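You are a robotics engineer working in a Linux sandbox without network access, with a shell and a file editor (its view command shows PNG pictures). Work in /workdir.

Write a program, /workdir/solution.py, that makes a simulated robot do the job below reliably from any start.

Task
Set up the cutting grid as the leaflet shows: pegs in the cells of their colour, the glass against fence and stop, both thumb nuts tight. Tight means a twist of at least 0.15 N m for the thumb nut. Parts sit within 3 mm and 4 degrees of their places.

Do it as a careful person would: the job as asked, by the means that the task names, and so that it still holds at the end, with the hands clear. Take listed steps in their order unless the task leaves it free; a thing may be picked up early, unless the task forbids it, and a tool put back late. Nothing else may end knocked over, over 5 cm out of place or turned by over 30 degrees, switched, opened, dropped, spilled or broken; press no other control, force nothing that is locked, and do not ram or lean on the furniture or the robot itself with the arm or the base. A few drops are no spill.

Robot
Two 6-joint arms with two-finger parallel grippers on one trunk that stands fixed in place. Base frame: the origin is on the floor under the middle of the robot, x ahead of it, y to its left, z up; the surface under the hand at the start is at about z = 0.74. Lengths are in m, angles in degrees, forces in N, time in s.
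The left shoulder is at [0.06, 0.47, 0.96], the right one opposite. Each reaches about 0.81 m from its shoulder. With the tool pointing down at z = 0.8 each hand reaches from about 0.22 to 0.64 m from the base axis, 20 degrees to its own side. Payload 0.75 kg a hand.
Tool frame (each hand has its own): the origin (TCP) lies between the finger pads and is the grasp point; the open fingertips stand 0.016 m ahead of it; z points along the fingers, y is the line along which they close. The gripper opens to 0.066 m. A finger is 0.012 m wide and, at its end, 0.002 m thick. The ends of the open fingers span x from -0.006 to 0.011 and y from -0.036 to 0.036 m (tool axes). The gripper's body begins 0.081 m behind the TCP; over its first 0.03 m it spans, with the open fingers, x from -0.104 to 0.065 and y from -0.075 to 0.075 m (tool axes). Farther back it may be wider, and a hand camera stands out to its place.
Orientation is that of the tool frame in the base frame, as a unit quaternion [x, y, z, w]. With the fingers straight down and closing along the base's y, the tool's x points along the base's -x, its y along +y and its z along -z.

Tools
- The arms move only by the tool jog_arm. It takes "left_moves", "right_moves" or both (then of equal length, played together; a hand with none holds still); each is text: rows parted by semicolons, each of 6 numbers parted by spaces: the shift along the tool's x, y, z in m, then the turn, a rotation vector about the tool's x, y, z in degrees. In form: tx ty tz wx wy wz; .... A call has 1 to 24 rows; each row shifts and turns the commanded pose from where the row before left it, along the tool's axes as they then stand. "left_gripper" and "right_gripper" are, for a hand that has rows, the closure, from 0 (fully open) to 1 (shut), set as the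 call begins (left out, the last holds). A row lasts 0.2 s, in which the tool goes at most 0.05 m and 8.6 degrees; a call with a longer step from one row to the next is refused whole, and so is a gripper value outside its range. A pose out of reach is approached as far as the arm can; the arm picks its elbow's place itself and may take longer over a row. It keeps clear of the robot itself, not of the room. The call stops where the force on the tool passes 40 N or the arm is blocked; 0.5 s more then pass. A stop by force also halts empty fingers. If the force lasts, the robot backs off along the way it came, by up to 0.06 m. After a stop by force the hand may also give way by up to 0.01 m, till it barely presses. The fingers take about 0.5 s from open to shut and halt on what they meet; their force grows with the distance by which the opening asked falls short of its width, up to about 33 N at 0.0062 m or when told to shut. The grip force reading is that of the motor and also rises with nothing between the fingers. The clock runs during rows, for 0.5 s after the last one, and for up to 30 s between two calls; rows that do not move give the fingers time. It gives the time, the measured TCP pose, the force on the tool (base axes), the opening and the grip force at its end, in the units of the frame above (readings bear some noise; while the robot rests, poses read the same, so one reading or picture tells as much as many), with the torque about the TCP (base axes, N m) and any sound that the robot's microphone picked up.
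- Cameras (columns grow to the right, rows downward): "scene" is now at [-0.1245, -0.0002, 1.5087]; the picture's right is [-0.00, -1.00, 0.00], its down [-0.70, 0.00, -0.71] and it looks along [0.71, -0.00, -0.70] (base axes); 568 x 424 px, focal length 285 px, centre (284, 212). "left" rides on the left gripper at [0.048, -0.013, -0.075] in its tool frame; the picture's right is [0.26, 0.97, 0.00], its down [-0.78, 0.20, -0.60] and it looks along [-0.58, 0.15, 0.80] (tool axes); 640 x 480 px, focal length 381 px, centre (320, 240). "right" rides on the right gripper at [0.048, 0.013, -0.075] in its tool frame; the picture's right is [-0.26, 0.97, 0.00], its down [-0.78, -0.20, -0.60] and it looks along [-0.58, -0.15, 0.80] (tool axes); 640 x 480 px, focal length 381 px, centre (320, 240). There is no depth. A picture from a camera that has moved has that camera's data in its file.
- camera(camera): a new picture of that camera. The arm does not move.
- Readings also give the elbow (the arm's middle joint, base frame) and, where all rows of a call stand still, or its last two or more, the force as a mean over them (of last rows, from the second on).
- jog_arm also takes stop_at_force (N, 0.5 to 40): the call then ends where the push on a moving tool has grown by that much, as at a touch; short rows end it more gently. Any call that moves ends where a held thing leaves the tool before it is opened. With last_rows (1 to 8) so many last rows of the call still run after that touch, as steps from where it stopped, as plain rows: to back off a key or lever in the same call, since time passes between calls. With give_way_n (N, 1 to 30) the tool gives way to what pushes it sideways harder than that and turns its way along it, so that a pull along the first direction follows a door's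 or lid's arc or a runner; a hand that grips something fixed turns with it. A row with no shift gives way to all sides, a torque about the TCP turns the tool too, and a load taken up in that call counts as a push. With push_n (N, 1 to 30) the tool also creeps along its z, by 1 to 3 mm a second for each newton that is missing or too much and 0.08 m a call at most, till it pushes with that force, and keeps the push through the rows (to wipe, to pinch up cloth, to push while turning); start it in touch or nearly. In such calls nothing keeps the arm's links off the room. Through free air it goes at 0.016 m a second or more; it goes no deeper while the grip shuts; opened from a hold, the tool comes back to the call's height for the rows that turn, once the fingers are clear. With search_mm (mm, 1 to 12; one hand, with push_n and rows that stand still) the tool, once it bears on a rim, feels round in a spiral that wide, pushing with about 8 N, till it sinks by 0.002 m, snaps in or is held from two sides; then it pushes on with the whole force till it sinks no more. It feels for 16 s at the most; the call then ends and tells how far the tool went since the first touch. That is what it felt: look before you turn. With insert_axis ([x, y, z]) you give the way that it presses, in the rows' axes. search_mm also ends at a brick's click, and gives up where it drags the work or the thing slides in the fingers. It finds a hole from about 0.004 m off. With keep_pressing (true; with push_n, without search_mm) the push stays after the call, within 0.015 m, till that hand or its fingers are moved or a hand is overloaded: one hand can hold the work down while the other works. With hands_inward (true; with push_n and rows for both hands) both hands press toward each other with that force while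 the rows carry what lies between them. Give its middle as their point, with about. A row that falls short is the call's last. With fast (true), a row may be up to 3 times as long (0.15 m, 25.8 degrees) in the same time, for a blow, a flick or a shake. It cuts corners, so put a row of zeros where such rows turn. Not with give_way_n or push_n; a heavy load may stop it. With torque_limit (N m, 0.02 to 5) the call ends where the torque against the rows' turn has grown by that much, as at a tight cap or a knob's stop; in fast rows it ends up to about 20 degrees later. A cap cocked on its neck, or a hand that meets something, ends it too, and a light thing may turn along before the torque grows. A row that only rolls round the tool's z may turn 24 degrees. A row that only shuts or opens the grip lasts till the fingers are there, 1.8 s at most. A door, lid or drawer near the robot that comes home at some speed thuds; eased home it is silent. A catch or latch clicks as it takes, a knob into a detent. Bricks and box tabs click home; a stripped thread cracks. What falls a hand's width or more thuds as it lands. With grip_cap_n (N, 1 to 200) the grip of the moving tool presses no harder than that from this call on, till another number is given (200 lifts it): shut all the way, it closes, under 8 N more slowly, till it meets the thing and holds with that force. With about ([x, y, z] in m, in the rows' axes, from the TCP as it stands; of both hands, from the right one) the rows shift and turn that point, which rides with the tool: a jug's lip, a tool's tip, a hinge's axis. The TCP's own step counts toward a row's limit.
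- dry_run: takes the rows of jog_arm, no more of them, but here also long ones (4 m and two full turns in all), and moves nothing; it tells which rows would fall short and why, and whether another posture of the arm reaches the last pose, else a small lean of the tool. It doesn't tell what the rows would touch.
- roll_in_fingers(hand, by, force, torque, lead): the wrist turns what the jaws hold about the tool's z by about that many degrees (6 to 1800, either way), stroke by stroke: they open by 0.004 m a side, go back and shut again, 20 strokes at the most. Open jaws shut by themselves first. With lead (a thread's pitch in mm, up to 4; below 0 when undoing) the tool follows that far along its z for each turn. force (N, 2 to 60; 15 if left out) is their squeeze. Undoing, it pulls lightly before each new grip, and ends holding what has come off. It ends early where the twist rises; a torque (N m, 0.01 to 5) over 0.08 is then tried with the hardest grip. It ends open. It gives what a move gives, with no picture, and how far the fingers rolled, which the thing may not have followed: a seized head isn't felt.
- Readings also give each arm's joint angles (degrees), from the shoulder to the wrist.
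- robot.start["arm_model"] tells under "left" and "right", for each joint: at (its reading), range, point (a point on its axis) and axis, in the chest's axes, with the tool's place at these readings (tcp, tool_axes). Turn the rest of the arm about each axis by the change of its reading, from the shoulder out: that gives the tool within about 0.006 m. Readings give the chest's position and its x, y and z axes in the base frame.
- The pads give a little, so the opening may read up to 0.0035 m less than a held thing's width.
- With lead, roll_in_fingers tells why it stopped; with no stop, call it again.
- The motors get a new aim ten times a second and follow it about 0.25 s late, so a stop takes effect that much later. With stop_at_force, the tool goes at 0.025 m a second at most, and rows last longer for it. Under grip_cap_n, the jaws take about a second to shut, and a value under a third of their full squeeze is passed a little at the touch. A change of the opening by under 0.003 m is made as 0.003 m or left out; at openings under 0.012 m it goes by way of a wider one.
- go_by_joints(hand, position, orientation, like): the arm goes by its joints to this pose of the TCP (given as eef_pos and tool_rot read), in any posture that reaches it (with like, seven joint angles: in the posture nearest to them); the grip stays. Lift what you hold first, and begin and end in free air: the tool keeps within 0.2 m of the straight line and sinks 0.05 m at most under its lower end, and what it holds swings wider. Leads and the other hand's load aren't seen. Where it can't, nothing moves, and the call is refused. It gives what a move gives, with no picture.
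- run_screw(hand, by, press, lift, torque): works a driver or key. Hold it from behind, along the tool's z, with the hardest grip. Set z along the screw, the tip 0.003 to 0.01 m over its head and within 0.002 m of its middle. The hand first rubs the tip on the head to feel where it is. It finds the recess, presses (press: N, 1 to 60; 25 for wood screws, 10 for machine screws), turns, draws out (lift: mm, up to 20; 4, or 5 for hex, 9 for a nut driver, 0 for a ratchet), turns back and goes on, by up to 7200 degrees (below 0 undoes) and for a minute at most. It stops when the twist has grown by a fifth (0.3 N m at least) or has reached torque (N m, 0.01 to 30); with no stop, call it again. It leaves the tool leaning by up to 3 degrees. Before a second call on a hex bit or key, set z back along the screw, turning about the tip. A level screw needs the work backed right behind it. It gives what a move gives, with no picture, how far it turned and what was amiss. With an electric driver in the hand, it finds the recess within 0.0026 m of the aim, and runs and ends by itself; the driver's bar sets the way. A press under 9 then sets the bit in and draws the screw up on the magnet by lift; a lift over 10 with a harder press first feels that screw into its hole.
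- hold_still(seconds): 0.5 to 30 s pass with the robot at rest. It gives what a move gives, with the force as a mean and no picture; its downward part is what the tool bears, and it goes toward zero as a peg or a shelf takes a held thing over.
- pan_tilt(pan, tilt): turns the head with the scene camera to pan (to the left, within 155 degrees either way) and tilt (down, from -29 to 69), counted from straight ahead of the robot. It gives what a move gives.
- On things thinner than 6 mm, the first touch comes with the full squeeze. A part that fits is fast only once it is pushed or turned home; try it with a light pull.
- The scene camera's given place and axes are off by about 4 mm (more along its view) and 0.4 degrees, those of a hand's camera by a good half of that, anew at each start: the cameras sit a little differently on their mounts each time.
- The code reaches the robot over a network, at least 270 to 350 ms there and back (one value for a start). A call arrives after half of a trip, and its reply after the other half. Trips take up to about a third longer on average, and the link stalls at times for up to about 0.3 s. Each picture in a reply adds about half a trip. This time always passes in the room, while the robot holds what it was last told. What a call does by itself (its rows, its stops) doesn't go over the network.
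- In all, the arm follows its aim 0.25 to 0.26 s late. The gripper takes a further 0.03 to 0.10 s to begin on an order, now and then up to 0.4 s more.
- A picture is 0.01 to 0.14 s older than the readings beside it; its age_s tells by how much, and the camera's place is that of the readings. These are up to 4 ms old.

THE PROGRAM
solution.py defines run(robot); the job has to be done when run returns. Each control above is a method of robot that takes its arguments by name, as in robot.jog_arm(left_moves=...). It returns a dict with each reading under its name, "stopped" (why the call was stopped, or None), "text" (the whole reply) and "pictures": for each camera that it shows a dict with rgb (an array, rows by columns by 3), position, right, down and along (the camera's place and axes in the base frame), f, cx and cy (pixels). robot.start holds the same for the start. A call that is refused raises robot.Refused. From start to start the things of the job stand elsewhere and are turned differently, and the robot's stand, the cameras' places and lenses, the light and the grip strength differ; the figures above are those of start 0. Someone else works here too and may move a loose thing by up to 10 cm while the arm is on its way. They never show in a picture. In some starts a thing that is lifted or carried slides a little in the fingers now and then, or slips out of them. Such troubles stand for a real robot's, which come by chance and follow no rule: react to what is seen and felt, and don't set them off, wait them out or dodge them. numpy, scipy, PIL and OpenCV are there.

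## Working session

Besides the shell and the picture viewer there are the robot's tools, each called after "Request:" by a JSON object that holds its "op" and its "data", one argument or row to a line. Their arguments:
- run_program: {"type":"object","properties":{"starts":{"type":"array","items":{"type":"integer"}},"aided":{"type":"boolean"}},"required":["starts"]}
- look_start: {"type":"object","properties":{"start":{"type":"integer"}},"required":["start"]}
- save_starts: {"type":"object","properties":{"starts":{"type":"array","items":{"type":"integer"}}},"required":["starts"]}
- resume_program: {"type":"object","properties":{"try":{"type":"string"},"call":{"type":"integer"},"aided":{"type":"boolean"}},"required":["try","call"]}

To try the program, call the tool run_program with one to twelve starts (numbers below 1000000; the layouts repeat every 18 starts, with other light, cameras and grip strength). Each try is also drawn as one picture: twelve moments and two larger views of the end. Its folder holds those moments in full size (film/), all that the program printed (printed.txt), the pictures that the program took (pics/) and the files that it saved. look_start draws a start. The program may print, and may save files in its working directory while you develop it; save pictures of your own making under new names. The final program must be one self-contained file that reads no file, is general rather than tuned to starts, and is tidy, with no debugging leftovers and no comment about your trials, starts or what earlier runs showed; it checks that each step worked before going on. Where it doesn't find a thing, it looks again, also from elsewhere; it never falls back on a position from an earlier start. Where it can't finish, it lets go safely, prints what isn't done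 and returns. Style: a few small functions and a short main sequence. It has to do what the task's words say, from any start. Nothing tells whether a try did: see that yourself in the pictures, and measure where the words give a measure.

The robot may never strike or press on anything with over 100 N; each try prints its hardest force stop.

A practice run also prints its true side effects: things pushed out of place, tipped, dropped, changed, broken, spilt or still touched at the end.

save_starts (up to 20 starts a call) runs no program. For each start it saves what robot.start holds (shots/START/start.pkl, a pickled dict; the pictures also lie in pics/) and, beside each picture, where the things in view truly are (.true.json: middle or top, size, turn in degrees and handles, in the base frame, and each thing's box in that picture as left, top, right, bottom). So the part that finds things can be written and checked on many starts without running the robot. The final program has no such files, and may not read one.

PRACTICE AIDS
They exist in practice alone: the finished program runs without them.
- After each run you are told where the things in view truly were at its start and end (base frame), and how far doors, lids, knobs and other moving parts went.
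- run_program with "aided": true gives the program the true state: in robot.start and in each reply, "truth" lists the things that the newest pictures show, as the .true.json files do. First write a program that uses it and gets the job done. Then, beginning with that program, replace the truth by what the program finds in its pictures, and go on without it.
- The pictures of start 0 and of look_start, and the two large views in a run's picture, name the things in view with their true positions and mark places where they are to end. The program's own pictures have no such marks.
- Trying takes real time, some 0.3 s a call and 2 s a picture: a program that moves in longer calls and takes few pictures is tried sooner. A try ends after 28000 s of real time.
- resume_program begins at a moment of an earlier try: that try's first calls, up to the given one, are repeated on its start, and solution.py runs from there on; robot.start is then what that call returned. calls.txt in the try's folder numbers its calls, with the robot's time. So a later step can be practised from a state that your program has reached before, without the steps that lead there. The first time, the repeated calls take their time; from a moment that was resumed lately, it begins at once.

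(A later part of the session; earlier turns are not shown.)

View /workdir/runs/055_start102/film.png

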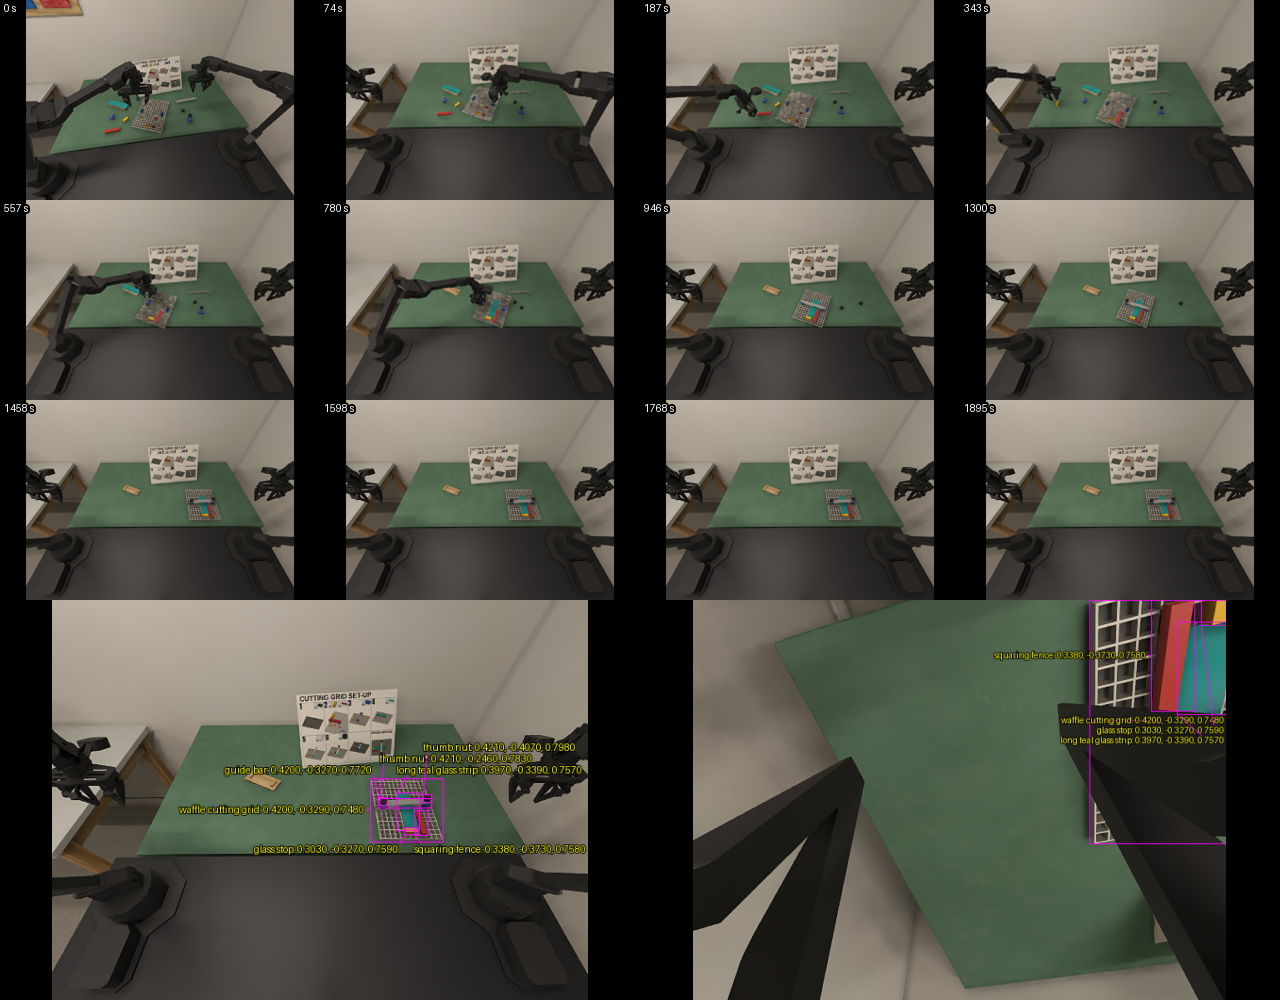

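```bash
cd /workdir/dev; wc -l src/*.py; cat src/i_fit.py
```

```text
   87 src/a_base.py
  184 src/b_arm.py
  108 src/c_view.py
   98 src/d_grid.py
  113 src/e_parts.py
   87 src/f_cal.py
  165 src/g_hand.py
   55 src/h_drag.py
  205 src/i_fit.py
  160 src/j_scene.py
  212 src/k_plan.py
 1474 total
# ---------------------------------------------------------------- fitting parts

PLACES = {"stop": flat(-0.117, 0, -0.01, 90 * DEG), "fence": flat(-0.081, -0.045, -0.01),
          "foot 1": flat(0, 0.081, -0.01), "foot 2": flat(0, -0.081, -0.01),
          "glass": flat(-0.023, -0.011, 0), "bar": flat(0, 0, 0.004, 90 * DEG),
          "nut 1": flat(0, 0.081, 0.018), "nut 2": flat(0, -0.081, 0.018)}
ENTRY = {"stop": 0.01, "fence": 0.01, "foot": 0.01, "bar": 0.013, "nut": 0.007}   # first touch above the place
THREAD = 0.001                                           # lead of the studs
TIGHT, FIRM = 0.24, 0.28                                 # N m as read, with the wrist's friction: needed, and aimed at


def kind_of(name):
    return name.split()[0]


def watch(bench, held, target, near=True):
    """Measure part and grid in one picture; the part's x, y and yaw off its target, in grid axes."""
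    view = held.look()
    follow_grid(bench, view, held.solids(), near)
    miss = gap(inverse(bench.grid) @ held.pose, target)
    log('  miss', miss / UNITS, held.arm.force); draw(view, [(held.shape, held.pose), (held.shape, bench.grid @ target, (255, 255, 0))], 'watch_' + held.kind, bench.grid)  #DEV
    return miss[[0, 1, 5]]


def approach(bench, held, target):
    """Carry the part to some millimetres above its target."""
    rise(held.arm)
    held.arm.go(held.tool_for(bench.grid @ target, max(TRAVEL - held.tool_for(bench.grid @ target)[2, 3], 0.05)), within=1)
    held.arm.go(held.tool_for(bench.grid @ target, 0.035))
    watch(bench, held, target, near=False)
    lower(held.arm, held.tool_for(bench.grid @ target), (0.018, 0.007))
    watch(bench, held, target)


def steer(bench, held, target):
    """Bring the part to just above its target."""
    approach(bench, held, target)
    lower(held.arm, held.tool_for(bench.grid @ target), (0.004, 0.003))
    for _ in range(3):
        miss = watch(bench, held, target)
        if norm(miss[:2]) + abs(miss[2]) * held.shape.size[0] / 2 < 0.6 * MM:
            break
        held.arm.trim(held.tool_for(bench.grid @ target, 0.002))


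def insert(bench, held, target):
    """Lower pegs or holes into their mates, circling as long as they bear on the rim."""
    arm = held.arm
    steer(bench, held, target @ flat(0, 0, ENTRY[held.kind]))
    level, force = held.tool_for(bench.grid @ target)[2, 3], gentle_force(arm)
    depth = arm.pose[2, 3] - level - ENTRY[held.kind] + 0.004
    for radius in (1.7, 2.5, 4, 5.5, 7, 8.5):
        arm.circle((radius - 1) * MM, (radius + 1) * MM, (0.6 + 0.25 * radius) * DEG, depth)
        log('   circled', gap(inverse(bench.grid @ target) @ held.pose, np.eye(4)) / UNITS, arm.force)  #DEV
        press(arm, level - 0.002, force)
        if arm.pose[2, 3] < level + 0.0035:
            return let_go(arm)
        depth = MM
    raise Trouble(f"the {held.kind} does not go in")


def glass_gap(x, y, yaw):
    """Widest gap at the stop or along the fence, for a glass that far off its place."""
    return max(x, y - 0.085 * yaw, y - 0.008 * yaw)


def lay_glass(bench, held, target):
    """Lower the glass clear of fence and stop, swing it against both and set it down."""
    arm, clear = held.arm, 0.004
    tips = max(-place(inverse(held.hold), [(HEEL, 0, TIP), (TOE, 0, TIP)])[:, 2].min(), 0)
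    swing = nudge(np.array([0, 0, 0, 1, -1, 0]) * clear / (arm.links[2] + TIP))[:3, :3]
    approach(bench, held, frame(target[:3, 3] + (clear, clear, tips + 0.002), swing @ target[:3, :3]))
    for push, height in ((0, 4.5), (1, 3), (2, 2), (2.5, 2)):
        arm.trim(held.tool_for(bench.grid @ shifted(target, np.array([-push, -push / 2, height]) * MM + tips * UP)))
        follow_grid(bench, arm.look(), held.solids(), near=True)
        log('  miss', gap(inverse(bench.grid) @ held.pose, target) / UNITS, arm.force)  #DEV
    press(arm, held.tool_for(bench.grid @ target, tips + 0.0005)[2, 3], gentle_force(arm) - 1.5)
    let_go(arm, 0.008)


def regrip(arm, angle, level):
    """Take the nut whose underside is at this level anew, with the wrist turned back to this angle."""
    arm.grip(0.046, rows=3)
    arm.roll(angle)
    view = arm.look()
    hole, depth = find_hole(view, frame((*view.tool[:2, 3], level)), 0.009)
    aside = (hole - place(view.tool, (0, 0, TIPS["nut"])))[:2]
    above = view.tool[2, 3] - level - TIPS["nut"] - TIP
    log('  regrip', aside / MM, round(above / MM, 1), round(depth, 2))  #DEV
    if depth < 0.2:
        raise Trouble("the nut is not between the fingers")
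    if norm(aside) > 2.5 * MM or above < -MM:
        arm.sink(0.7 * min(above, 0), (*aside * (norm(aside) > 2.5 * MM), 0))
    arm.grip(0)
    if arm.width < 0.022:
        raise Trouble("the nut got out of the fingers")


def tighten(arm, seat):
    """Twist the nut on in small steps until it is firm; whether it has borne the torque that is asked for."""
    regrip(arm, -60 * DEG, seat)
    twists, borne = [0, 0], 0
    while len(twists) < 12 and borne < FIRM:
        arm.roll(arm.aim[5] + 5 * DEG)
        twists.append(arm.robot.hold_still(seconds=1)[arm.side + "_ft_torque"][2])
        borne = max(borne, np.mean(twists[-3:]))
    log('  twists', twists[2:], arm.width, round((arm.aim - arm.q)[5] / DEG, 2))  #DEV
    return borne > TIGHT


def has_caught(bench, held, target):
    """Pull lightly on the nut and sway it: once its thread has caught, the grid sways along."""
    arm, misses = held.arm, []
    across = 0.003 * spin(2, arm.q[0])[:2, 1]
    watch(bench, held, target)  #DEV
    arm.move(shifted(arm.pose, 0.002 * UP))
    for share in (1, -2):
        arm.sink(0, (*share * across, 0))
        misses.append(watch(bench, held, target))
    arm.sink(0, (*across, 0))
    log('  sway', round(norm((misses[0] - misses[1])[:2]) / MM, 1))  #DEV
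    return norm((misses[0] - misses[1])[:2]) < 0.003


def start_nut(bench, held, target):
    """Set the nut on its stud and turn it until the thread has caught."""
    arm = held.arm
    target = target @ flat(0, 0, ENTRY["nut"], arm.joints(held.tool_for(bench.grid @ target))[5] + 60 * DEG)
    for _ in range(3):
        steer(bench, held, target)
        level, force = held.tool_for(bench.grid @ target, -0.003)[2, 3], gentle_force(arm)
        for _ in range(2):
            press(arm, level, force)
            log('  on stud', (arm.pose[2, 3] - level) / MM - 3, arm.force)  #DEV
            arm.circle(0, 0.002, 0)
            arm.roll(arm.aim[5] + 90 * DEG, step=10 * DEG)
        log('  started', (arm.pose[2, 3] - level) / MM - 3, arm.force, arm.width)  #DEV
        level = arm.pose[2, 3]
        if has_caught(bench, held, target):
            press(arm, level, force)
            return let_go(arm)
        arm.roll(-100 * DEG)
    raise Trouble("the nut does not go on its stud")


def screw(arm, target, height):
    """Run a nut down from this height stroke by stroke and tighten it."""
    seat, sweep = target[2, 3], 120 * DEG
    tool = frame(target[:3, 3] + (height + TIPS["nut"] + TIP) * UP, pointing(arm.bearing(target[:3, 3]) + sweep))
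    arm.go(shifted(tool, 0.04 * UP), within=0.003)
    lower(arm, tool, (0.02, 0.008, 0.003))
    for _ in range(14):
        regrip(arm, -sweep, seat + height)
        ran = arm.roll(sweep, step=10.1 * DEG, torque_limit=0.13)
        height = max(height - THREAD * sweep / np.pi, 0) * ran
        log('  stroke', ran, round(arm.q[5] / DEG + 120), round(height / MM, 1), arm.width, arm.twist)  #DEV
        if not ran and tighten(arm, seat):
            return let_go(arm)
    raise Trouble("the nut does not get tight")


def nut_height(view, target):
    """How high above its seat the picture shows the nut on this stud."""
    hole, depth = find_hole(view, shifted(target, 0.003 * UP), 0.009)
    ray = view.camera[:3, 3] - hole
    off = hole + ray * ((target[:2, 3] - hole[:2]) @ ray[:2]) / (ray[:2] @ ray[:2]) - place(target, 0.016 * UP)
    log('  CHECK nut', round(depth, 2), off / MM); draw(view, [(SHAPES['nut'], shifted(target, off))], 'check')  #DEV
    if depth < 0.2 or norm(off[:2]) > 2.5 * MM or not -0.003 < off[2] < 0.011:
        raise Trouble("the nut is not on its stud")
    return off[2]


def verify(view, kind, target):
    """Complain unless the picture shows the part at its target."""
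    if kind == "nut":
        nut_height(view, target)
        return
    pose, share = refine(view, SHAPES[kind], target) if kind == "bar" else (locate(view, kind, [target], 0.008, 3 * DEG), 1)
    miss = gap(inverse(target) @ pose, np.eye(4))[[0, 1, 5]]
    log('  CHECK', kind, round(share, 2), miss / [MM, MM, DEG]); draw(view, [(SHAPES[kind], pose)], 'check') if kind == 'bar' else None  #DEV
    if share < 0.5 or norm(miss[:2]) > 2.5 * MM or abs(miss[2]) > 3.5 * DEG or (kind == "glass" and glass_gap(*miss) > 1.3 * MM):
        raise Trouble(f"the {kind} does not sit right")


def finish(bench):
    """Check the part that was fitted last, and tighten it if it is a nut."""
    name, arm = bench.seated[-1], bench.fitter

    def look():
        return measure_grid(bench, arm, PLACES[name][:3, 3], TRAVEL + 0.02, cells=0), bench.grid @ PLACES[name]

    view, target = look()
    try:
        verify(view, kind_of(name), target)
    except Trouble:
        bench.seated, bench.fitter = bench.seated[:-1], None
        bench.misfit = None if kind_of(name) == "nut" else (name, target, arm)
        raise
    if kind_of(name) == "nut":
        screw(arm, target, max(nut_height(view, target), 0))
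        if nut_height(*look()) > 2.5 * MM:
            raise Trouble("the nut is not down")
    bench.fitter = None
```

```bash
cd /workdir/dev; cat src/k_plan.py; cat src/g_hand.py
```

```text
# ---------------------------------------------------------------- planning

FARTHEST = 0.56                                          # an arm that reaches farther is too straight for fine work
LEAN = {"stop": 10, "fence": 10, "foot": 10, "glass": 30, "bar": 20, "nut": 0}   # most pitch for fitting, degrees


def strain(arm, points, margin=0.0):
    """How far these points lie outside the range in which the arm does fine work."""
    return (np.maximum(norm((points - arm.shoulder)[..., :2]) - FARTHEST + margin, 0)
            + np.maximum(arm.least_x() + 0.006 + margin - points[..., 0], 0))


def choose_job(bench, names):
    """The hardest of these places, with the part and the arm that suit it best."""
    def effort(name, pose, arm):
        there, here = (norm((p[:3, 3] - arm.shoulder)[:2]) for p in (bench.grid @ PLACES[name], pose))
        return there + 0.1 * here + 5 * max(here - FARTHEST, 0) * (arm is not bench.nearest(pose))

    if not any(kind == kind_of(name) for kind, _ in bench.loose for name in names):
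        bench.scan(kind_of(names[0]))
    jobs = [min(options, key=lambda job: effort(*job)) for name in names
            if (options := [(name, pose, arm) for kind, pose in bench.loose if kind == kind_of(name) for arm in bench.arms])]
    return max(jobs, key=lambda job: effort(*job))


def in_the_way(grid, shift, points):
    """For each point: whether the sliding grid would come too close to it."""
    local = place(inverse(grid), points - np.linspace(0, 1, 9)[:, None, None] * shift)
    distance = (np.abs(local[..., :2]) - GRID_HALF).max(-1)
    return distance.min(0) < np.minimum(distance[0], 0.025) - 0.003


def plan_slide(bench, name, part, arm):
    """The shift that brings this place, and the next ones if it can, within reach; and the parts in its way."""
    shifts = lattice(0.24, 0.008)
    others = [(kind, pose) for kind, pose in bench.loose if pose is not part]
    costs = 0.1 * norm(shifts) + 5 * strain(arm, (bench.grid @ PLACES[name])[:3, 3] + shifts, 0.015)
    for k, later in enumerate(n for n in PLACES if n != name and n not in bench.seated):
        arms = [bench.nearest(pose) for kind, pose in others if kind == kind_of(later)] or bench.arms
        strains = np.min([strain(a, (bench.grid @ PLACES[later])[:3, 3] + shifts, 0.01) for a in arms], 0)
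        costs += 1.5 * 0.7**k * np.minimum(strains, 0.02)
    overhang = bench.edge - 0.015 - place(bench.grid, GRID.solids[0])[:, 0].min()
    good = (strain(arm, (bench.grid @ PLACES[name])[:3, 3] + shifts, 0.004) == 0) & (shifts[:, 0] > min(overhang, -MM))
    movable = [(kind, pose) for kind, pose in bench.loose if kind != "glass" and not on_grid(bench.grid, pose[:3, 3])]
    plans = []
    for cost, shift in zip(costs[good], shifts[good]):
        if not in_the_way(bench.grid, shift, bench.fixed).any():
            blocking = [(kind, pose) for kind, pose in movable
                        if in_the_way(bench.grid, shift, place(pose, SHAPES[kind].points[::8])).any()]
            plans.append((cost + 0.05 * len(blocking), shift, blocking))
    if not plans:
        raise Trouble("there is no room to slide the grid within reach")
    return min(plans, key=lambda plan: plan[0])[1:]


def choose_walls(bench, shift):
    """The arm and the free cell by which the grid slides most easily."""
    parts = [(kind_of(name), bench.grid @ PLACES[name]) for name in bench.seated] + bench.loose
    taken = np.concatenate([place(pose, SHAPES[kind].points) for kind, pose in parts])[:, :2]
    grasps = [wall_grasp(i, j, turn * DEG) for i in range(1, COLUMNS - 1) for j in range(1, ROWS - 1)
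              if norm(taken - place(bench.grid, cell(i, j))[:2]).min() > 0.036 for turn in range(0, 360, 90)]

    def comfort(option):
        arm, tool = option[0], bench.grid @ option[1]
        return min(arm.ease(tool), arm.ease(shifted(tool, shift)), 20 * DEG) - 0.5 * norm(option[1][:2, 3])

    return max(itertools.product(bench.arms, grasps), key=comfort)


def grasps_of(kind):
    """Ways to take a part, each with what speaks against it and the turns of its place that it fits."""
    turns = {"nut": range(0, 360, 30), "foot": range(0, 360, 90), "stop": range(0, 360, 90)}.get(kind, (0, 180))
    offsets = {"fence": (-14, -30), "glass": (-10, 10, -25, 25, -40, 40), "bar": (0, -20, 20, -40, 40)}.get(kind, (0,))
    for turn, pitch, offset in itertools.product(turns, range(-30, 50, 10), offsets):
        along = offset * MM * np.cos(turn * DEG)
        fits = abs(pitch) <= LEAN[kind] and (kind == "nut" or turn % 180 == 0)
        flips = [0] if kind == "nut" else [0 if along > 0 else np.pi] if kind == "glass" else [0, np.pi]
        yield grasp_pose(kind, turn * DEG, pitch * DEG, along), abs(pitch) / 10 + (offset / 25)**2, flips * fits


def choose_grasp(bench, arm, kind, pose, target=None):
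    """The best grasp, and the target as it suits that grasp; None if the part has to be set down nearer first."""
    def awkwardness(tool):
        q = arm.joints(tool)
        return (max(45 - q[2] / DEG, 0)**2 / 60 + 100 * max(0.04 - bench.headroom(tool), 0) + 0.2 * abs(q[5])
                + (1000 * (0.1 - arm.ease(tool)) if arm.ease(tool) < 0 else 0))

    options = []
    for grasp, cost, flips in grasps_of(kind):
        cost += awkwardness(pose @ grasp)
        options.append((cost + (50 if kind == "glass" else 3), grasp, None))
        for turned in [target @ flat(0, 0, 0, flip) for flip in flips if target is not None]:
            options.append((cost + (kind != "nut") * awkwardness(bench.grid @ turned @ grasp), grasp, turned))
    cost, grasp, target = min(options, key=lambda option: option[0])
    log('  grasp', round(cost, 1), 'along', round(grasp[0, 3], 3), 'pitch', round(np.arccos(-grasp[2, 2]) / DEG), arm.joints(pose @ grasp) / DEG, None if target is None else arm.joints(bench.grid @ target @ grasp) / DEG, round(bench.headroom(pose @ grasp), 3))  #DEV
    if cost > 50:
        raise Trouble(f"the {kind} is out of reach")
    return grasp, target


def free_spot(bench, held):
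    """A clear spot within good reach on the arm's side of the table, off the grid's way."""
    arm, (length, width, _) = held.arm, held.shape.size
    spots, spine = MAP[::3, ::3].reshape(-1, 3), np.outer(np.linspace(-0.5, 0.5, 9), (length - width, 0, 0))
    costs = (norm(spots[:, :2] - (0.42, arm.sign * 0.48)) + 3 * strain(arm, spots, 0.02)
             + np.maximum(0.12 - (np.abs(place(inverse(bench.grid), spots)[:, :2]) - GRID_HALF).max(1), 0))
    options = []
    for heading in range(-90, 91, 15):
        turned = flat(0, 0, 0, heading * DEG - yaw_of(inverse(held.hold) @ DOWN))
        rooms = on_map(bench.room, spots[:, None] + place(turned, spine)).min(1) - width / 2
        options += [(cost + 10 * max(0.035 - room, 0) + abs(heading) / 2000, shifted(turned, spot))
                    for spot, cost, room in zip(spots, costs, rooms) if room > 0.012 and cost < 0.6]
    for _, pose in sorted(options, key=lambda option: option[0]):
        if arm.ease(held.tool_for(pose)) > 3 * DEG and bench.headroom(held.tool_for(pose)) > 0.03:
            return pose
    return held.origin


# ---------------------------------------------------------------- the job

STAGES = (["stop", "fence"], ["foot 1", "foot 2"], ["glass"], ["bar"], ["nut 1", "nut 2"])
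LEVELS = {"stop": (0, -10), "fence": (0, -10), "foot": (0, -10),   # mm above the grid at which a part may rest
          "glass": (0,), "bar": (2, 17), "nut": (-4, 2)}


def fetch(bench, arm, kind, pose, target=None):
    """Look at a part from above and pick it up; also the target as it suits the grasp."""
    heights = DECK + MM * np.array(LEVELS[kind]) if on_grid(bench.grid, pose[:3, 3]) else [TABLE] + [REST] * (kind == "glass")
    rise(arm)
    arm.go(viewpoint(arm, pose[:3, 3]), within=1)
    view = arm.look()
    bench.doubted.append(pose[:3, 3])
    pose = locate(view, kind, along_sight(pose, bench.eye, heights), 0.03, (30 if kind in ("stop", "foot") else 15) * DEG)
    bench.doubted.pop()
    grasp, target = choose_grasp(bench, arm, kind, pose, target)
    return pick_up(arm, kind, along_sight(pose, view.camera[:3, 3], heights), grasp), target


def put_aside(bench, held):
    """Put the part on a free spot, or the glass back on its rest."""
    rested = held.kind == "glass" and held.origin[2, 3] > REST - MM
    log('===== aside', held.kind, rested, None if rested else free_spot(bench, held)[:2, 3])  #DEV
    set_down(held, held.origin if rested else free_spot(bench, held))


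def empty_hands(bench):
    """Put down what is still carried and take both arms away."""
    for arm in bench.arms:
        if arm.held and arm.width > 0.008:
            put_aside(bench, arm.held)
        park(arm)


def bring_grid(bench, name, part, arm):
    """Slide the grid so that the arm reaches this place, or first clear a part out of its way."""
    shift, blocking = plan_slide(bench, name, part, arm)
    log('===== slide', shift, 'from', bench.grid[:2, 3].round(3), 'blocking', [k for k, _ in blocking])  #DEV
    if blocking:
        kind, pose = blocking[0]
        put_aside(bench, fetch(bench, bench.nearest(pose), kind, pose)[0])
    else:
        slide_grid(bench, *choose_walls(bench, shift), shift)


def advance(bench, stage):
    """Look at the table and take one step toward filling the places of this stage."""
    empty_hands(bench)
    bench.survey()
    if bench.fitter:
        name, part, arm = bench.seated[-1], None, bench.fitter
    else:
        name, part, arm = bench.misfit or choose_job(bench, [name for name in stage if name not in bench.seated])
    bench.misfit = None
    log('===== job', name, arm.side, None if part is None else part[:2, 3].round(3), (bench.grid @ PLACES[name])[:2, 3].round(3))  #DEV
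    if strain(arm, (bench.grid @ PLACES[name])[:3, 3]) > 0:
        return bring_grid(bench, name, part, arm)
    measure_grid(bench, arm)
    if not bench.fitter:
        held, target = fetch(bench, arm, kind_of(name), part, PLACES[name])
        if target is None:
            return put_aside(bench, held)
        {"glass": lay_glass, "nut": start_nut}.get(held.kind, insert)(bench, held, target)
        bench.seated, bench.fitter = bench.seated + [name], arm
    finish(bench)


def persist(bench, step, done):
    """Repeat a step until it is done or has failed too often."""
    troubles = 0
    for _ in range(32):
        if done() or troubles > 11:
            break
        try:
            step()
        except (Trouble, ValueError, bench.robot.Refused) as trouble:
            print("Trouble:", trouble)
            import traceback; log('TROUBLE', trouble, '' if isinstance(trouble, Trouble) else traceback.format_exc())  #DEV
            troubles += 1
    return done()


def run(robot):
    bench = Bench(robot)
    going = persist(bench, bench.calibrate, lambda: bench.grid is not None)
    for stage in STAGES:
        import dbg; dbg.save(bench, stage)  #DEV
        going = going and persist(bench, lambda: advance(bench, stage),
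                                  lambda: set(stage) <= set(bench.seated) and not bench.fitter)
    persist(bench, lambda: empty_hands(bench), lambda: all(arm.parked for arm in bench.arms))
    bench.overview()  #DEV
    left = [name for name in PLACES if name not in bench.seated] + bench.seated[-1:] * bool(bench.fitter)
    print("Not done: " + ", ".join(left) if left else "The cutting grid is set up.")
# ---------------------------------------------------------------- handling parts

TIPS = {"stop": 13.5 * MM, "fence": 13 * MM, "foot": 12.5 * MM, "glass": -0.7 * MM, "bar": 5 * MM, "nut": 5.5 * MM}
FLATS = 0.0262                                           # a nut gripped off its flats reads narrower
UNITS = np.array([MM] * 3 + [DEG] * 3)  #DEV


def lattice(radius, step):
    span = np.arange(-radius, radius + step / 2, step)
    return np.array([(x, y, 0) for x in span for y in span])


def along_sight(pose, eye, heights):
    """The poses at these heights that look like this one from the eye, the nearest first."""
    sight = pose[:3, 3] - eye
    return [shifted(pose, sight * lift / sight[2]) for lift in sorted(np.array(heights) - pose[2, 3], key=abs)]


def locate(view, kind, guesses, radius, turn):
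    """Pose of a part that stands upright near one of these guesses, at its height."""
    like, fits = view.like(SHAPES[kind].colour), []
    for guess in guesses:
        shape = SHAPES[kind].body if TABLE + 0.003 < guess[2, 3] < DECK - 0.005 else SHAPES[kind]
        poses = [guess @ flat(0, 0, 0, a * turn) for a in np.linspace(-1, 1, 7 + 6 * int(turn > 20 * DEG))]
        pose, _ = refine(view, shape, search(view, shape, like, poses, lattice(radius, radius / 12))[0])
        pose, contrast = search(view, shape, like, [pose], np.outer(np.linspace(-0.25, 0.25, 91) * shape.size[0], pose[:3, 0]))
        fits.append((*refine(view, shape, pose), contrast))
    pose, share, contrast = max(fits, key=lambda fit: fit[1] + fit[2])
    log('  locate', kind, round(contrast, 2), round(share, 2), gap(pose, guess) / UNITS); draw(view, [(shape, pose)], 'loc_' + kind)  #DEV
    if contrast < 0.3 or share < 0.4:
        raise Trouble(f"the {kind} is not where it was seen")
    return pose


class Held:
    """A part that the fingers have just closed on: they centre it and turn it square."""

    def __init__(self, arm, kind, pose):
        self.arm, self.kind, self.shape, self.width = arm, kind, SHAPES[kind], arm.width
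        view = arm.look()
        hold = inverse(view.tool) @ pose
        side = hold[:3, np.abs(hold[1, :2]).argmax()]
        square = np.cross(side * np.sign(side[1]), [0, 1, 0]) * (kind != "nut")
        self.hold = frame((hold[0, 3], 0, hold[2, 3]), nudge(np.r_[0, 0, 0, square])[:3, :3] @ hold[:3, :3])
        self.origin, self.row = view.tool @ self.hold, self.far_end(view, 0, 12)
        log('  gripped', kind, self.width, gap(self.hold, hold) / UNITS, 'row', self.row); draw(view, [(self.shape, self.pose)], 'grip_' + kind)  #DEV

    @property
    def pose(self):
        return self.arm.pose @ self.hold

    def solids(self):
        return [place(self.pose, solid) for solid in self.shape.solids]

    def far_end(self, view, around, reach):
        """Picture rows by which the end that points away from the camera lies beyond its place."""
        _, uv, normals, _ = self.shape.edges(view, view.tool @ self.hold)
        end = normals[:, 1] > 0.75
        shifts, found = find_edges(view, self.shape.colour, uv[end] + [0, around], normals[end], reach)
        shifts = shifts[found] / normals[end][found, 1]
        return around + np.median(shifts) if len(shifts) > 0.4 * end.sum() else np.nan

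    def in_place(self, view):
        """Whether the part still sits as gripped. A nut is followed by its hole."""
        if self.kind == "nut":
            hole, depth = find_hole(view, view.tool @ self.hold)
            self.hold[0, 3] = place(inverse(view.tool), hole)[0]
            log('  hole', place(inverse(view.tool), hole) / MM, round(depth, 2))  #DEV
            return depth > 0.2 and abs(self.hold[0, 3]) < 0.004
        log('  in hand', self.kind, self.arm.width, round(self.far_end(view, self.row, 6) - self.row, 2) if self.row == self.row else None)  #DEV
        return abs(self.row) < 7 and abs(self.far_end(view, self.row, 6) - self.row) < 4

    def look(self):
        view = self.arm.look()
        if abs(self.arm.width - self.width) > 0.003 or not self.in_place(view):
            draw(view, [(self.shape, self.pose)], 'slid_' + self.kind)  #DEV
            raise Trouble(f"the {self.kind} has slipped in the fingers")
        return view

    def tool_for(self, pose, height=0.0):
        return shifted(pose, height * UP) @ inverse(self.hold)


def grasp_pose(kind, turn, pitch=0.0, along=0.0):
    """Tool pose in the part's frame, with the lower corner of the fingertips at its height."""
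    lift = max(HEEL * np.sin(pitch), TOE * np.sin(pitch))
    tips = frame((0.008 * np.sin(pitch), 0, TIPS[kind] + lift), pointing(0, pitch))
    return flat(along, 0, 0, turn) @ tips @ frame((0, 0, -TIP))


def span_of(kind, grasp):
    """Width of the part between the fingers."""
    return SHAPES[kind].size[0 if kind != "nut" and abs(grasp[0, 1]) > 0.7 else 1]


def lower(arm, pose, heights):
    """Settle on a pose from above, in ever finer steps."""
    for height in heights:
        if height > 0.004:
            arm.move(shifted(pose, height * UP), step=0.008)
        else:
            arm.trim(shifted(pose, height * UP))


def gentle_force(arm):
    """Force reading at which the hovering tool would press lightly."""
    return np.clip(arm.force[2], 2, 5) + 3.5


def press(arm, level, force):
    """Sink in small steps until the TCP is at that level or the tool reads that force."""
    for _ in range(12):
        left = arm.pose[2, 3] - level
        if left < 0.3 * MM or arm.force[2] > force:
            return
        arm.sink(np.clip(0.7 * left, MM, 3 * MM))
        log('   press', round((arm.pose[2, 3] - level) / MM, 1), arm.force)  #DEV


def centre_nut(arm):
    """Grip the nut crosswise until two grips in a row have met its flats, which centres it."""
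    for _ in range(4):
        on_flats = arm.width > FLATS
        arm.grip(0.036)
        arm.roll(arm.aim[5] - np.sign(arm.aim[5]) * (90 if on_flats else 105) * DEG)
        arm.grip(0, rows=6)
        log('  cross grip', on_flats, arm.width)  #DEV
        if on_flats and arm.width > FLATS:
            return


def pick_up(arm, kind, guesses, grasp):
    """Measure the part from close by, grip it and lift it."""
    width = span_of(kind, grasp)
    arm.go(shifted(guesses[0] @ grasp, 0.075 * UP), within=1)
    arm.go(shifted(guesses[0] @ grasp, 0.045 * UP), within=0.003)
    pose = locate(arm.look(), kind, guesses, 0.008, 3 * DEG)
    arm.grip(width + 0.018)
    for height in (0.02, 0.012, 0.012):
        lower(arm, pose @ grasp, (height, 0.007, 0.003))
        press(arm, (pose @ grasp)[2, 3] + 0.0005, gentle_force(arm))
        log('  at grasp', gap(arm.pose, pose @ grasp) / UNITS, arm.force)  #DEV
        if np.abs(gap(arm.pose, pose @ grasp)[:3] / [2.5, 2.5, 1.5]).max() < MM:
            break
    arm.grip(0, rows=6)
    if kind == "nut" and grasp[2, 2] < -0.999:
        centre_nut(arm)
        pose = frame((*(arm.pose @ frame((0, 0, TIP)))[:2, 3], pose[2, 3]), pose[:3, :3])
    if abs(arm.width - width + 0.001) > 0.003:
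        raise Trouble(f"the fingers did not get the {kind}")
    arm.held = Held(arm, kind, pose)
    arm.move(shifted(arm.pose, 0.03 * UP), step=0.01)
    arm.held.look()
    return arm.held


def set_down(held, pose):
    """Put the part down on this spot."""
    arm = held.arm
    rise(arm)
    arm.go(held.tool_for(pose, 0.05))
    lower(arm, held.tool_for(pose), (0.02, 0.008))
    press(arm, held.tool_for(pose)[2, 3], gentle_force(arm) - 1)
    let_go(arm)
```

```bash
cd /workdir/dev; cat src/b_arm.py; cat src/j_scene.py
```

```text
# ---------------------------------------------------------------- arms

TIP = 0.016                                              # fingertips ahead of the TCP
HEEL, TOE = 0.009, -0.005                                 # their two corners along the tool's x
OPEN = 0.066
DOWN = frame(rotation=pointing(0))
NEAREST = 0.24                                           # x at which the gripper meets the robot's deck
LENS = np.array([47.7, -12.5, -75.0]) * MM               # the left hand's camera in its tool frame
PLAY = np.array([[-0.12, -2.0, -0.6, -0.1, -0.12, -0.15],   # command minus joint angle at
                 [0.12, -0.1, 0.0, 0.1, 0.12, 0.15]]) * DEG   # which a joint moves down / up
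SLACK = np.array([0.03, 0.04, 0.05, 0.1, 0.1, 0.15]) * DEG   # errors not worth a correction


class Arm:
    """One arm: kinematics, calibration and moves that make up for joint friction."""

    def __init__(self, robot, side):
        self.robot, self.side = robot, side
        self.sign = 1 if side == "left" else -1
        model = robot.start["arm_model"][side]
        points = np.array(model["point"] + [model["tcp"]])[[1, 3, 5, 7]]
        self.shoulder = points[0] + robot.start["chest position"]
        self.links = norm(np.diff(points, axis=0))
        self.offsets, self.mount = np.zeros(6), np.eye(4)
        picture = robot.start["pictures"][side]
        self.read(robot.start)
        tool, camera = self.forward(self.q), camera_pose(picture)
        self.lens = frame(LENS * [1, self.sign, 1], tool[:3, :3].T @ camera[:3, :3])
        self.bias = gap(camera, tool @ self.lens)[:3]
        self.white = white_level(picture)
        self.aim, self.play, self.held, self.parked = self.q.copy(), PLAY.copy(), None, False

    def forward(self, q):
        upper = spin(2, q[0]) @ spin(1, q[1])
        fore = upper @ spin(1, q[2])
        hand = fore @ spin(2, q[3]) @ spin(1, q[4]) @ spin(2, q[5])
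        return frame(self.shoulder + self.links @ [upper[:, 2], fore[:, 2], hand[:, 2]], hand)

    def joints(self, pose):
        upper, fore, hand = self.links
        x, y, z = wrist = pose[:3, 3] - hand * pose[:3, 2] - self.shoulder
        elbow = np.arccos(np.clip((wrist @ wrist - upper**2 - fore**2) / (2 * upper * fore), -1, 1))
        lift = np.arctan2(np.hypot(x, y), z) - np.arctan2(fore * np.sin(elbow), upper + fore * np.cos(elbow))
        waist = np.arctan2(y, x)
        r = (spin(2, waist) @ spin(1, lift + elbow)).T @ pose[:3, :3]
        return np.array([waist, lift, elbow, np.arctan2(r[1, 2], r[0, 2]),
                         np.arccos(np.clip(r[2, 2], -1, 1)), np.arctan2(r[2, 1], -r[2, 0])])

    def ease(self, pose):
        """Angle by which the tightest joint stays inside its useful range."""
        q = self.joints(pose) - self.offsets
        room = place(self.forward(q), (0, 0, -0.1))[0] - NEAREST
        return min(q[2] - 22 * DEG, 140 * DEG - q[2], 75 * DEG - abs(q[3]),
                   q[4] - 20 * DEG, 115 * DEG - q[4], 160 * DEG - abs(q[5]), 15 * room)

    def least_x(self):
        """How near the tool truly comes to the robot, which keeps clear of itself by its readings."""
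        q = self.joints(frame((NEAREST, 0, 0.8), pointing(0)))
        return place(self.forward(q + self.offsets), (0, 0, -0.1))[0]

    def bearing(self, point):
        return np.arctan2(point[1] - self.shoulder[1], point[0] - self.shoulder[0])

    @property
    def pose(self):
        return self.forward(self.q + self.offsets)

    def read(self, reply):
        rotation = Rotation.from_quat(reply[self.side + "_tool_rot"]).as_matrix()
        self.q = self.joints(frame(reply[self.side + "_eef_pos"], rotation))
        self.force = np.array(reply[self.side + "_wrist_force"])
        self.width = reply[self.side + "_width"]
        self.twist = reply[self.side + "_ft_torque"][2]
        self.posture = list(reply[self.side + "_joint angles"])

    def jog(self, path, **options):
        """Command these joint vectors, one row each. False if the arm was stopped."""
        poses, self.parked = [self.forward(q) for q in [self.aim, *path]], False
        steps = [gap(inverse(a) @ b, np.eye(4)) for a, b in zip(poses, poses[1:])]
        rows = [" ".join(f"{v:.6f}" for v in (*s[:3], *s[3:] / DEG)) for s in steps]
        for first in range(0, len(rows), 24):
            reply = self.robot.jog_arm(**{self.side + "_moves": ";".join(rows[first:first + 24])}, **options)
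            self.read(reply)
            print(self.side, len(rows), 'aim', (np.array(path[-1]) / DEG).round(2), 'lag', ((path[-1] - self.q) / DEG).round(2), (self.pose[:3, 3] / MM).round(1), self.force, self.twist, self.width, options, reply['stopped'], reply['text'][reply['text'].index('head pan'):].split('\n')[1:], file=open('jog.txt', 'a'))  #DEV
            if reply["stopped"] or "out of reach" in reply["text"]:
                self.aim = self.q.copy()
                return False
            self.aim = np.array(path[:first + 24][-1])
        return True

    def line(self, first, last, step):
        """Joint vectors that take the TCP straight from first to last, within the arm's reach."""
        begin, end = self.forward(first)[:3, 3], self.forward(last)[:3, 3]
        turn = np.abs(last - first)
        angle = min(turn.sum(), turn[[0, 3, 5]].sum() + abs((last - first)[[1, 2, 4]].sum()) + turn[4])
        count = int(max(norm(end - begin) / step, angle / (7.5 * DEG))) + 1
        path = []
        for share in np.arange(1, count) / count:
            pose = self.forward(first + share * (last - first))
            pose[:3, 3] = begin + share * (end - begin)
            wrist = pose[:3, 3] - self.links[2] * pose[:3, 2] - self.shoulder
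            excess = max(norm(wrist) - 0.99 * self.links[:2].sum(), 0)
            path.append(self.joints(shifted(pose, -excess * wrist * [1, 1, 0] / norm(wrist[:2]))))
        return path + [last]

    def move(self, pose, step=0.035, **options):
        """One straight move, each joint commanded as far ahead as its friction needs."""
        before, goal = self.q, self.joints(pose) - self.offsets
        way, lag = goal - before, self.aim - before
        low, high = self.play + np.outer([0.12, -0.12], self.play[1] - self.play[0])
        lead = np.where(way > 0, np.maximum(high, lag), np.minimum(low, lag))
        lead = np.where(np.abs(way) > 1.5 * DEG, np.where(way > 0, self.play[1], self.play[0]), lead)
        first, aim = (np.where(np.abs(way) > SLACK, q + lead, self.aim) for q in (before, goal))
        if not self.jog(self.line(self.aim, first, 0.03) + self.line(first, aim, step) + [aim] * 2, **options):
            return False
        for j in (1, 2):
            if abs(way[j]) > 1.5 * DEG and abs(self.q[j] - goal[j]) < 1.2 * DEG:
                self.play[int(way[j] > 0), j] += 0.7 * (goal[j] - self.q[j])
        return True

    def slopes(self):
        """Change of the fingertips' x, y, z and yaw with each joint."""
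        tips = [self.forward(self.q + 1e-4 * row) @ frame((0, 0, TIP)) for row in np.eye(7, 6)]
        return np.array([gap(tip, tips[6])[[0, 1, 2, 5]] for tip in tips[:6]]).T / 1e-4

    def sink(self, depth, aside=(0, 0, 0)):
        """Command the fingertips down and aside (x, y, yaw), sparing the sticky waist and elbow."""
        slopes, step = self.slopes(), np.zeros(6)
        step[[1, 3, 4, 5]] = np.linalg.solve(slopes[:, [1, 3, 4, 5]], np.insert(np.float64(aside), 2, -depth))
        if depth >= 0 and step[1] < SLACK[1]:
            step[1], step[3:] = 0, np.linalg.solve(slopes[[0, 1, 3], 3:], aside)
        first = self.aim.copy()
        if step[1] > 0:
            first[1] = max(first[1], self.q[1] + self.play[1, 1] - 0.25 * DEG)
        self.jog([first] + self.line(first, first + step, 0.003) + [first + step] * 2)

    def trim(self, pose):
        """A small step toward a pose that is no higher than the tool."""
        miss = gap(pose @ frame((0, 0, TIP)), self.pose @ frame((0, 0, TIP)))
        self.sink(max(-miss[2], 0), miss[[0, 1, 5]])

    def circle(self, first, last, twist, depth=0.0):
        """Wrist spiral between these radii, twisting to and fro and sinking by that depth."""
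        share = np.arange(1, 22) / 21
        angles, radii = share * 6 * np.pi, first + share * (last - first)
        steps = np.c_[radii * np.cos(angles), radii * np.sin(angles), -depth * share, twist * np.sin(angles * 1.4)]
        steps = np.r_[steps, [(0, 0, -depth, 0)] * 2]
        path, slopes = np.tile(self.aim, (len(steps), 1)), self.slopes()
        path[:, [1, 3, 4, 5]] += np.linalg.solve(slopes[:, [1, 3, 4, 5]], steps.T).T
        self.jog(list(path))

    def reset(self, pose):
        """Go to a pose by an absolute order, so that the command is known exactly again."""
        aim = self.joints(pose) - self.offsets
        order = self.forward(aim)
        self.read(self.robot.go_by_joints(hand=self.side, position=order[:3, 3].tolist(), like=self.posture,
                                          orientation=Rotation.from_matrix(order[:3, :3]).as_quat().tolist()))
        self.aim = aim

    def go(self, pose, within=0.004, tries=6, **options):
        """Move through free air and correct until the TCP is that close."""
        for _ in range(tries):
            if not self.move(pose, **options):
                raise Trouble(f"the {self.side} arm was stopped on its way")
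            miss = gap(pose, self.pose)
            if norm(miss[:3]) < within and norm(miss[3:]) < max(within * 6, 0.3 * DEG):
                break

    def grip(self, width, rows=4, **options):
        closure = float(np.clip(1 - width / OPEN, 0, 1))
        self.jog([self.aim] * rows, **{self.side + "_gripper": closure}, **options)

    def roll(self, angle, step=22 * DEG, wait=0, **options):
        """Turn the last joint alone to this angle. False if the twist stopped it."""
        angles = np.linspace(self.aim[5], angle, int(abs(angle - self.aim[5]) / step) + 2)[1:]
        return self.jog([self.aim] * wait + [np.r_[self.aim[:5], a] for a in angles], **options)

    def look(self):
        picture = self.robot.camera(camera=self.side)["pictures"][self.side]
        q = self.joints(shifted(camera_pose(picture), -self.bias) @ inverse(self.lens))
        self.q, tool = q, self.forward(q + self.offsets)
        return View(picture, tool @ self.lens @ self.mount, self.white, tool, self.width)


# ---------------------------------------------------------------- the table as the head sees it

GRID = Shape("grey", [box(*2 * GRID_HALF / MM, -16, 0)], rounding=0)
REST = TABLE + 0.018                                     # where the glass lies at first
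SPACING = 0.005
MAP = np.array([[(x, y, TABLE) for y in np.arange(-0.65, 0.65, SPACING)] for x in np.arange(0.15, 0.85, SPACING)])
BODY = np.array([(x, y, -0.081) for x in (-0.104, -0.02, 0.065) for y in (-0.085, 0, 0.085)])


def grow(mask, pixels):
    return cv2.dilate(mask, np.ones((2 * pixels + 1,) * 2))


def on_grid(grid, point):
    return bool((np.abs(place(inverse(grid), point)[:2]) < GRID_HALF).all())


def find_grid(view):
    """The grid by its outline, turned as its coloured cells say; None if it doesn't show."""
    like, shifts = 1 - view.like("table"), lattice(0.36, 0.012)
    pose, contrast = search(view, GRID, like, [flat(0.44, 0, DECK, yaw * DEG) for yaw in range(0, 180, 6)],
                            shifts[np.abs(shifts[:, 0]) < 0.18], 0.014)
    if contrast < 0.6:
        return None
    pose, _ = search(view, GRID, like, [pose @ flat(0, 0, 0, yaw * DEG) for yaw in range(-4, 5)],
                     lattice(0.012, 0.002), 0.004)

    def unlikeness(grid):
        return sum(view.sample(view.unlike[colour], place(grid, cell(*ij) + lattice(0.008, 0.004))).min()
                   for colour in ("red", "yellow") for ij in MARKED[colour])

    return min(pose, pose @ flat(0, 0, 0, np.pi), key=unlikeness)


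def likeness(view, kind):
    """Map of how much each pixel of the head's picture looks like this kind of part."""
    if kind == "nut":
        light = cv2.morphologyEx(view.light, cv2.MORPH_CLOSE, np.ones((3, 3)))
        dark = np.minimum(cv2.dilate(light, view.disk(0.05)), 0) - light
        like = np.clip(4 * dark - 1.1, 0, 1) * np.clip(view.like("grey") + view.like("table"), 0, 1)
        return np.minimum(like, grow(cv2.morphologyEx(like, cv2.MORPH_OPEN, view.disk(0.0205)), 1))
    if kind == "bar":
        return view.like("grey") * np.clip(4 * cv2.morphologyEx(view.light, cv2.MORPH_OPEN, np.ones((3, 3))) + 0.8, 0, 1)
    return view.like(SHAPES[kind].colour)


def find_parts(view, kind, allowed, grid):
    """Poses of the parts of this kind among the allowed pixels, the clearest first."""
    shape, like, found = SHAPES[kind], likeness(view, kind) * allowed, []
    _, _, stats, centres = cv2.connectedComponentsWithStats(np.uint8(like > 0.5))
    for area, uv in zip(stats[1:, cv2.CC_STAT_AREA], centres[1:, None]):
        height = DECK if on_grid(grid, view.ground(uv, DECK)[0]) else REST if kind == "glass" else TABLE
        guess = flat(*view.ground(uv, height + 0.7 * shape.size[2])[0, :2], height)
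        if 0.25 < area / view.cover([place(guess, solid) for solid in shape.solids]).sum() < 3:
            poses = [guess @ flat(0, 0, 0, yaw * DEG) for yaw in range(0, 1 if kind == "nut" else 180, 6)]
            pose, contrast = search(view, shape, like, poses, lattice(0.012, 0.002), 0.003)
            found += [(contrast + (height != DECK), pose)] * int(contrast > 0.42)
    log('  scene', kind, [(p[:2, 3].round(3), round(float(c), 2)) for c, p in found])  #DEV
    return [pose for _, pose in sorted(found, key=lambda f: -f[0])]


def on_map(layer, points):
    return pick(layer, (points[..., 1::-1] - MAP[0, 0, 1::-1]) / SPACING)


class Bench:
    """What is known of the table: the grid, the parts seated on it, the loose ones and the free room."""

    def __init__(self, robot):
        self.robot, self.arms = robot, [Arm(robot, side) for side in ("left", "right")]
        self.grid, self.seated, self.loose = None, [], []
        self.fitter = None                               # the arm that has yet to check what it fitted
        self.misfit = None                               # the job of refitting a part that failed its check
        self.doubted = []                                # spots where a closer look showed no part
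        self.bias = np.zeros(3)

    def solids(self, kinds=SHAPES):
        return [place(self.grid @ PLACES[name], solid) for name in self.seated if kind_of(name) in kinds
                for solid in SHAPES[kind_of(name)].solids]

    def marks(self):
        return [place(self.grid, cell(*ij) + lattice(0.01, 0.02)) for cells in MARKED.values() for ij in cells]

    def nearest(self, pose):
        return min(self.arms, key=lambda arm: norm(pose[:3, 3] - arm.shoulder))

    def overview(self):
        """A picture from the head with both arms out of the way, and the grid's pose in it."""
        for arm in self.arms:
            park(arm)
        for pan, tilt in ((0, 52), (12, 46), (-12, 58)):
            self.robot.pan_tilt(pan=pan, tilt=tilt)
            reply = self.robot.camera(camera="scene")
            picture = reply["pictures"]["scene"]
            import dbg; dbg.report(reply)  #DEV
            view = View(picture, shifted(camera_pose(picture), self.bias), white_level(picture))
            if (grid := find_grid(view)) is not None:
                return view, grid
        raise Trouble("the grid is not in sight")

    def calibrate(self):
        """Calibrate the arms on the grid, and the head's camera on what they measured."""
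        _, seen = self.overview()
        self.grid = calibrate(self.arms, seen)
        self.bias += self.grid[:3, 3] - seen[:3, 3]

    def parts_in(self, view, kind, allowed):
        self.eye = view.camera[:3, 3]
        return [(kind, pose) for pose in find_parts(view, kind, allowed, self.grid)
                if sum(norm((pose[:3, 3] - spot)[:2]) < 0.012 for spot in self.doubted) < 2]

    def survey(self):
        """Find the grid and the loose parts in the head's picture."""
        view, seen = self.overview()
        log('  survey', (gap(seen, self.grid) / UNITS)[[0, 1, 5]])  #DEV
        if norm(place(seen, GRID.solids[0]) - place(self.grid, GRID.solids[0])).max() > 0.018:
            self.grid = seen
        grid, seated = view.cover([place(self.grid, GRID.solids[0])]), view.cover(self.solids())
        other = cv2.morphologyEx(np.uint8(view.like("table") < 0.5), cv2.MORPH_CLOSE, np.ones((3, 3)))
        large = cv2.morphologyEx(other, cv2.MORPH_OPEN, view.disk(0.073))
        allowed = (grow(large, 1) <= grid) & (view.cover(self.marks()) + grow(seated, 1) == 0)
        missing = [kind_of(name) for name in PLACES if name not in self.seated]
        self.loose = [part for kind in SHAPES if kind in missing
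                      for part in self.parts_in(view, kind, allowed)[:missing.count(kind)]]
        parts = view.cover([place(pose, solid) for kind, pose in self.loose if kind != "glass" for solid in SHAPES[kind].solids])
        self.map_table(view, other, large, grow(grid | seated, 3), grow(parts, 3))
        draw(view, [(SHAPES[k], p) for k, p in self.loose] + [(GRID, self.grid)], 'survey')  #DEV

    def scan(self, kind):
        """Look for a part all over the table with the hands' cameras."""
        for arm in self.arms:
            for x, y in ((0.35, 0.45), (0.58, 0.35), (0.58, 0.05), (0.33, 0.1)):
                arm.go(viewpoint(arm, np.array([x, arm.sign * y, TABLE]), TABLE + 0.2), within=1)
                view = arm.look()
                allowed = view.hidden + grow(view.cover(self.marks() + self.solids([kind])), 5) == 0
                found = [(kind, pose) for _, pose in self.parts_in(view, kind, allowed)
                         if pose[0, 3] > self.edge and on_map(self.heights, pose[None, :3, 3]) < TABLE + 0.03]
                draw(view, [(SHAPES[k], p) for k, p in found], 'scan')  #DEV
                if found:
                    self.loose += found[:1]
                    return park(arm)
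            park(arm)
        raise Trouble(f"the {kind} is not in sight")

    def map_table(self, view, other, large, grid, parts):
        """Map the table's near edge, the room around each spot, what is in the way and how high the leaflet leans."""
        other, large, grid, parts = (pick(mask, view.pixels(MAP), 0) > 0 for mask in (other, large, grid, parts))
        self.edge = MAP[np.argmax((~other).mean(1) > 0.3), 0, 0]
        beyond = MAP[..., 0] > self.edge + 0.025
        self.room = cv2.distanceTransform(np.uint8(~(other | grid | parts)), cv2.DIST_L2, 5) * SPACING
        fixed = cv2.morphologyEx(np.uint8(other & beyond & ~grid & ~parts), cv2.MORPH_OPEN, np.ones((2, 2)))
        self.fixed = MAP[cv2.morphologyEx(fixed, cv2.MORPH_GRADIENT, np.ones((2, 2))) > 0]
        self.heights = TABLE + 1.4 * SPACING * np.cumsum(grow(np.uint8(large & beyond & ~grid), 2), 0)

    def headroom(self, tool):
        """How far the gripper's body stays above the leaflet."""
        points = place(tool, BODY)
        return np.min(points[:, 2] - on_map(self.heights, points))
```

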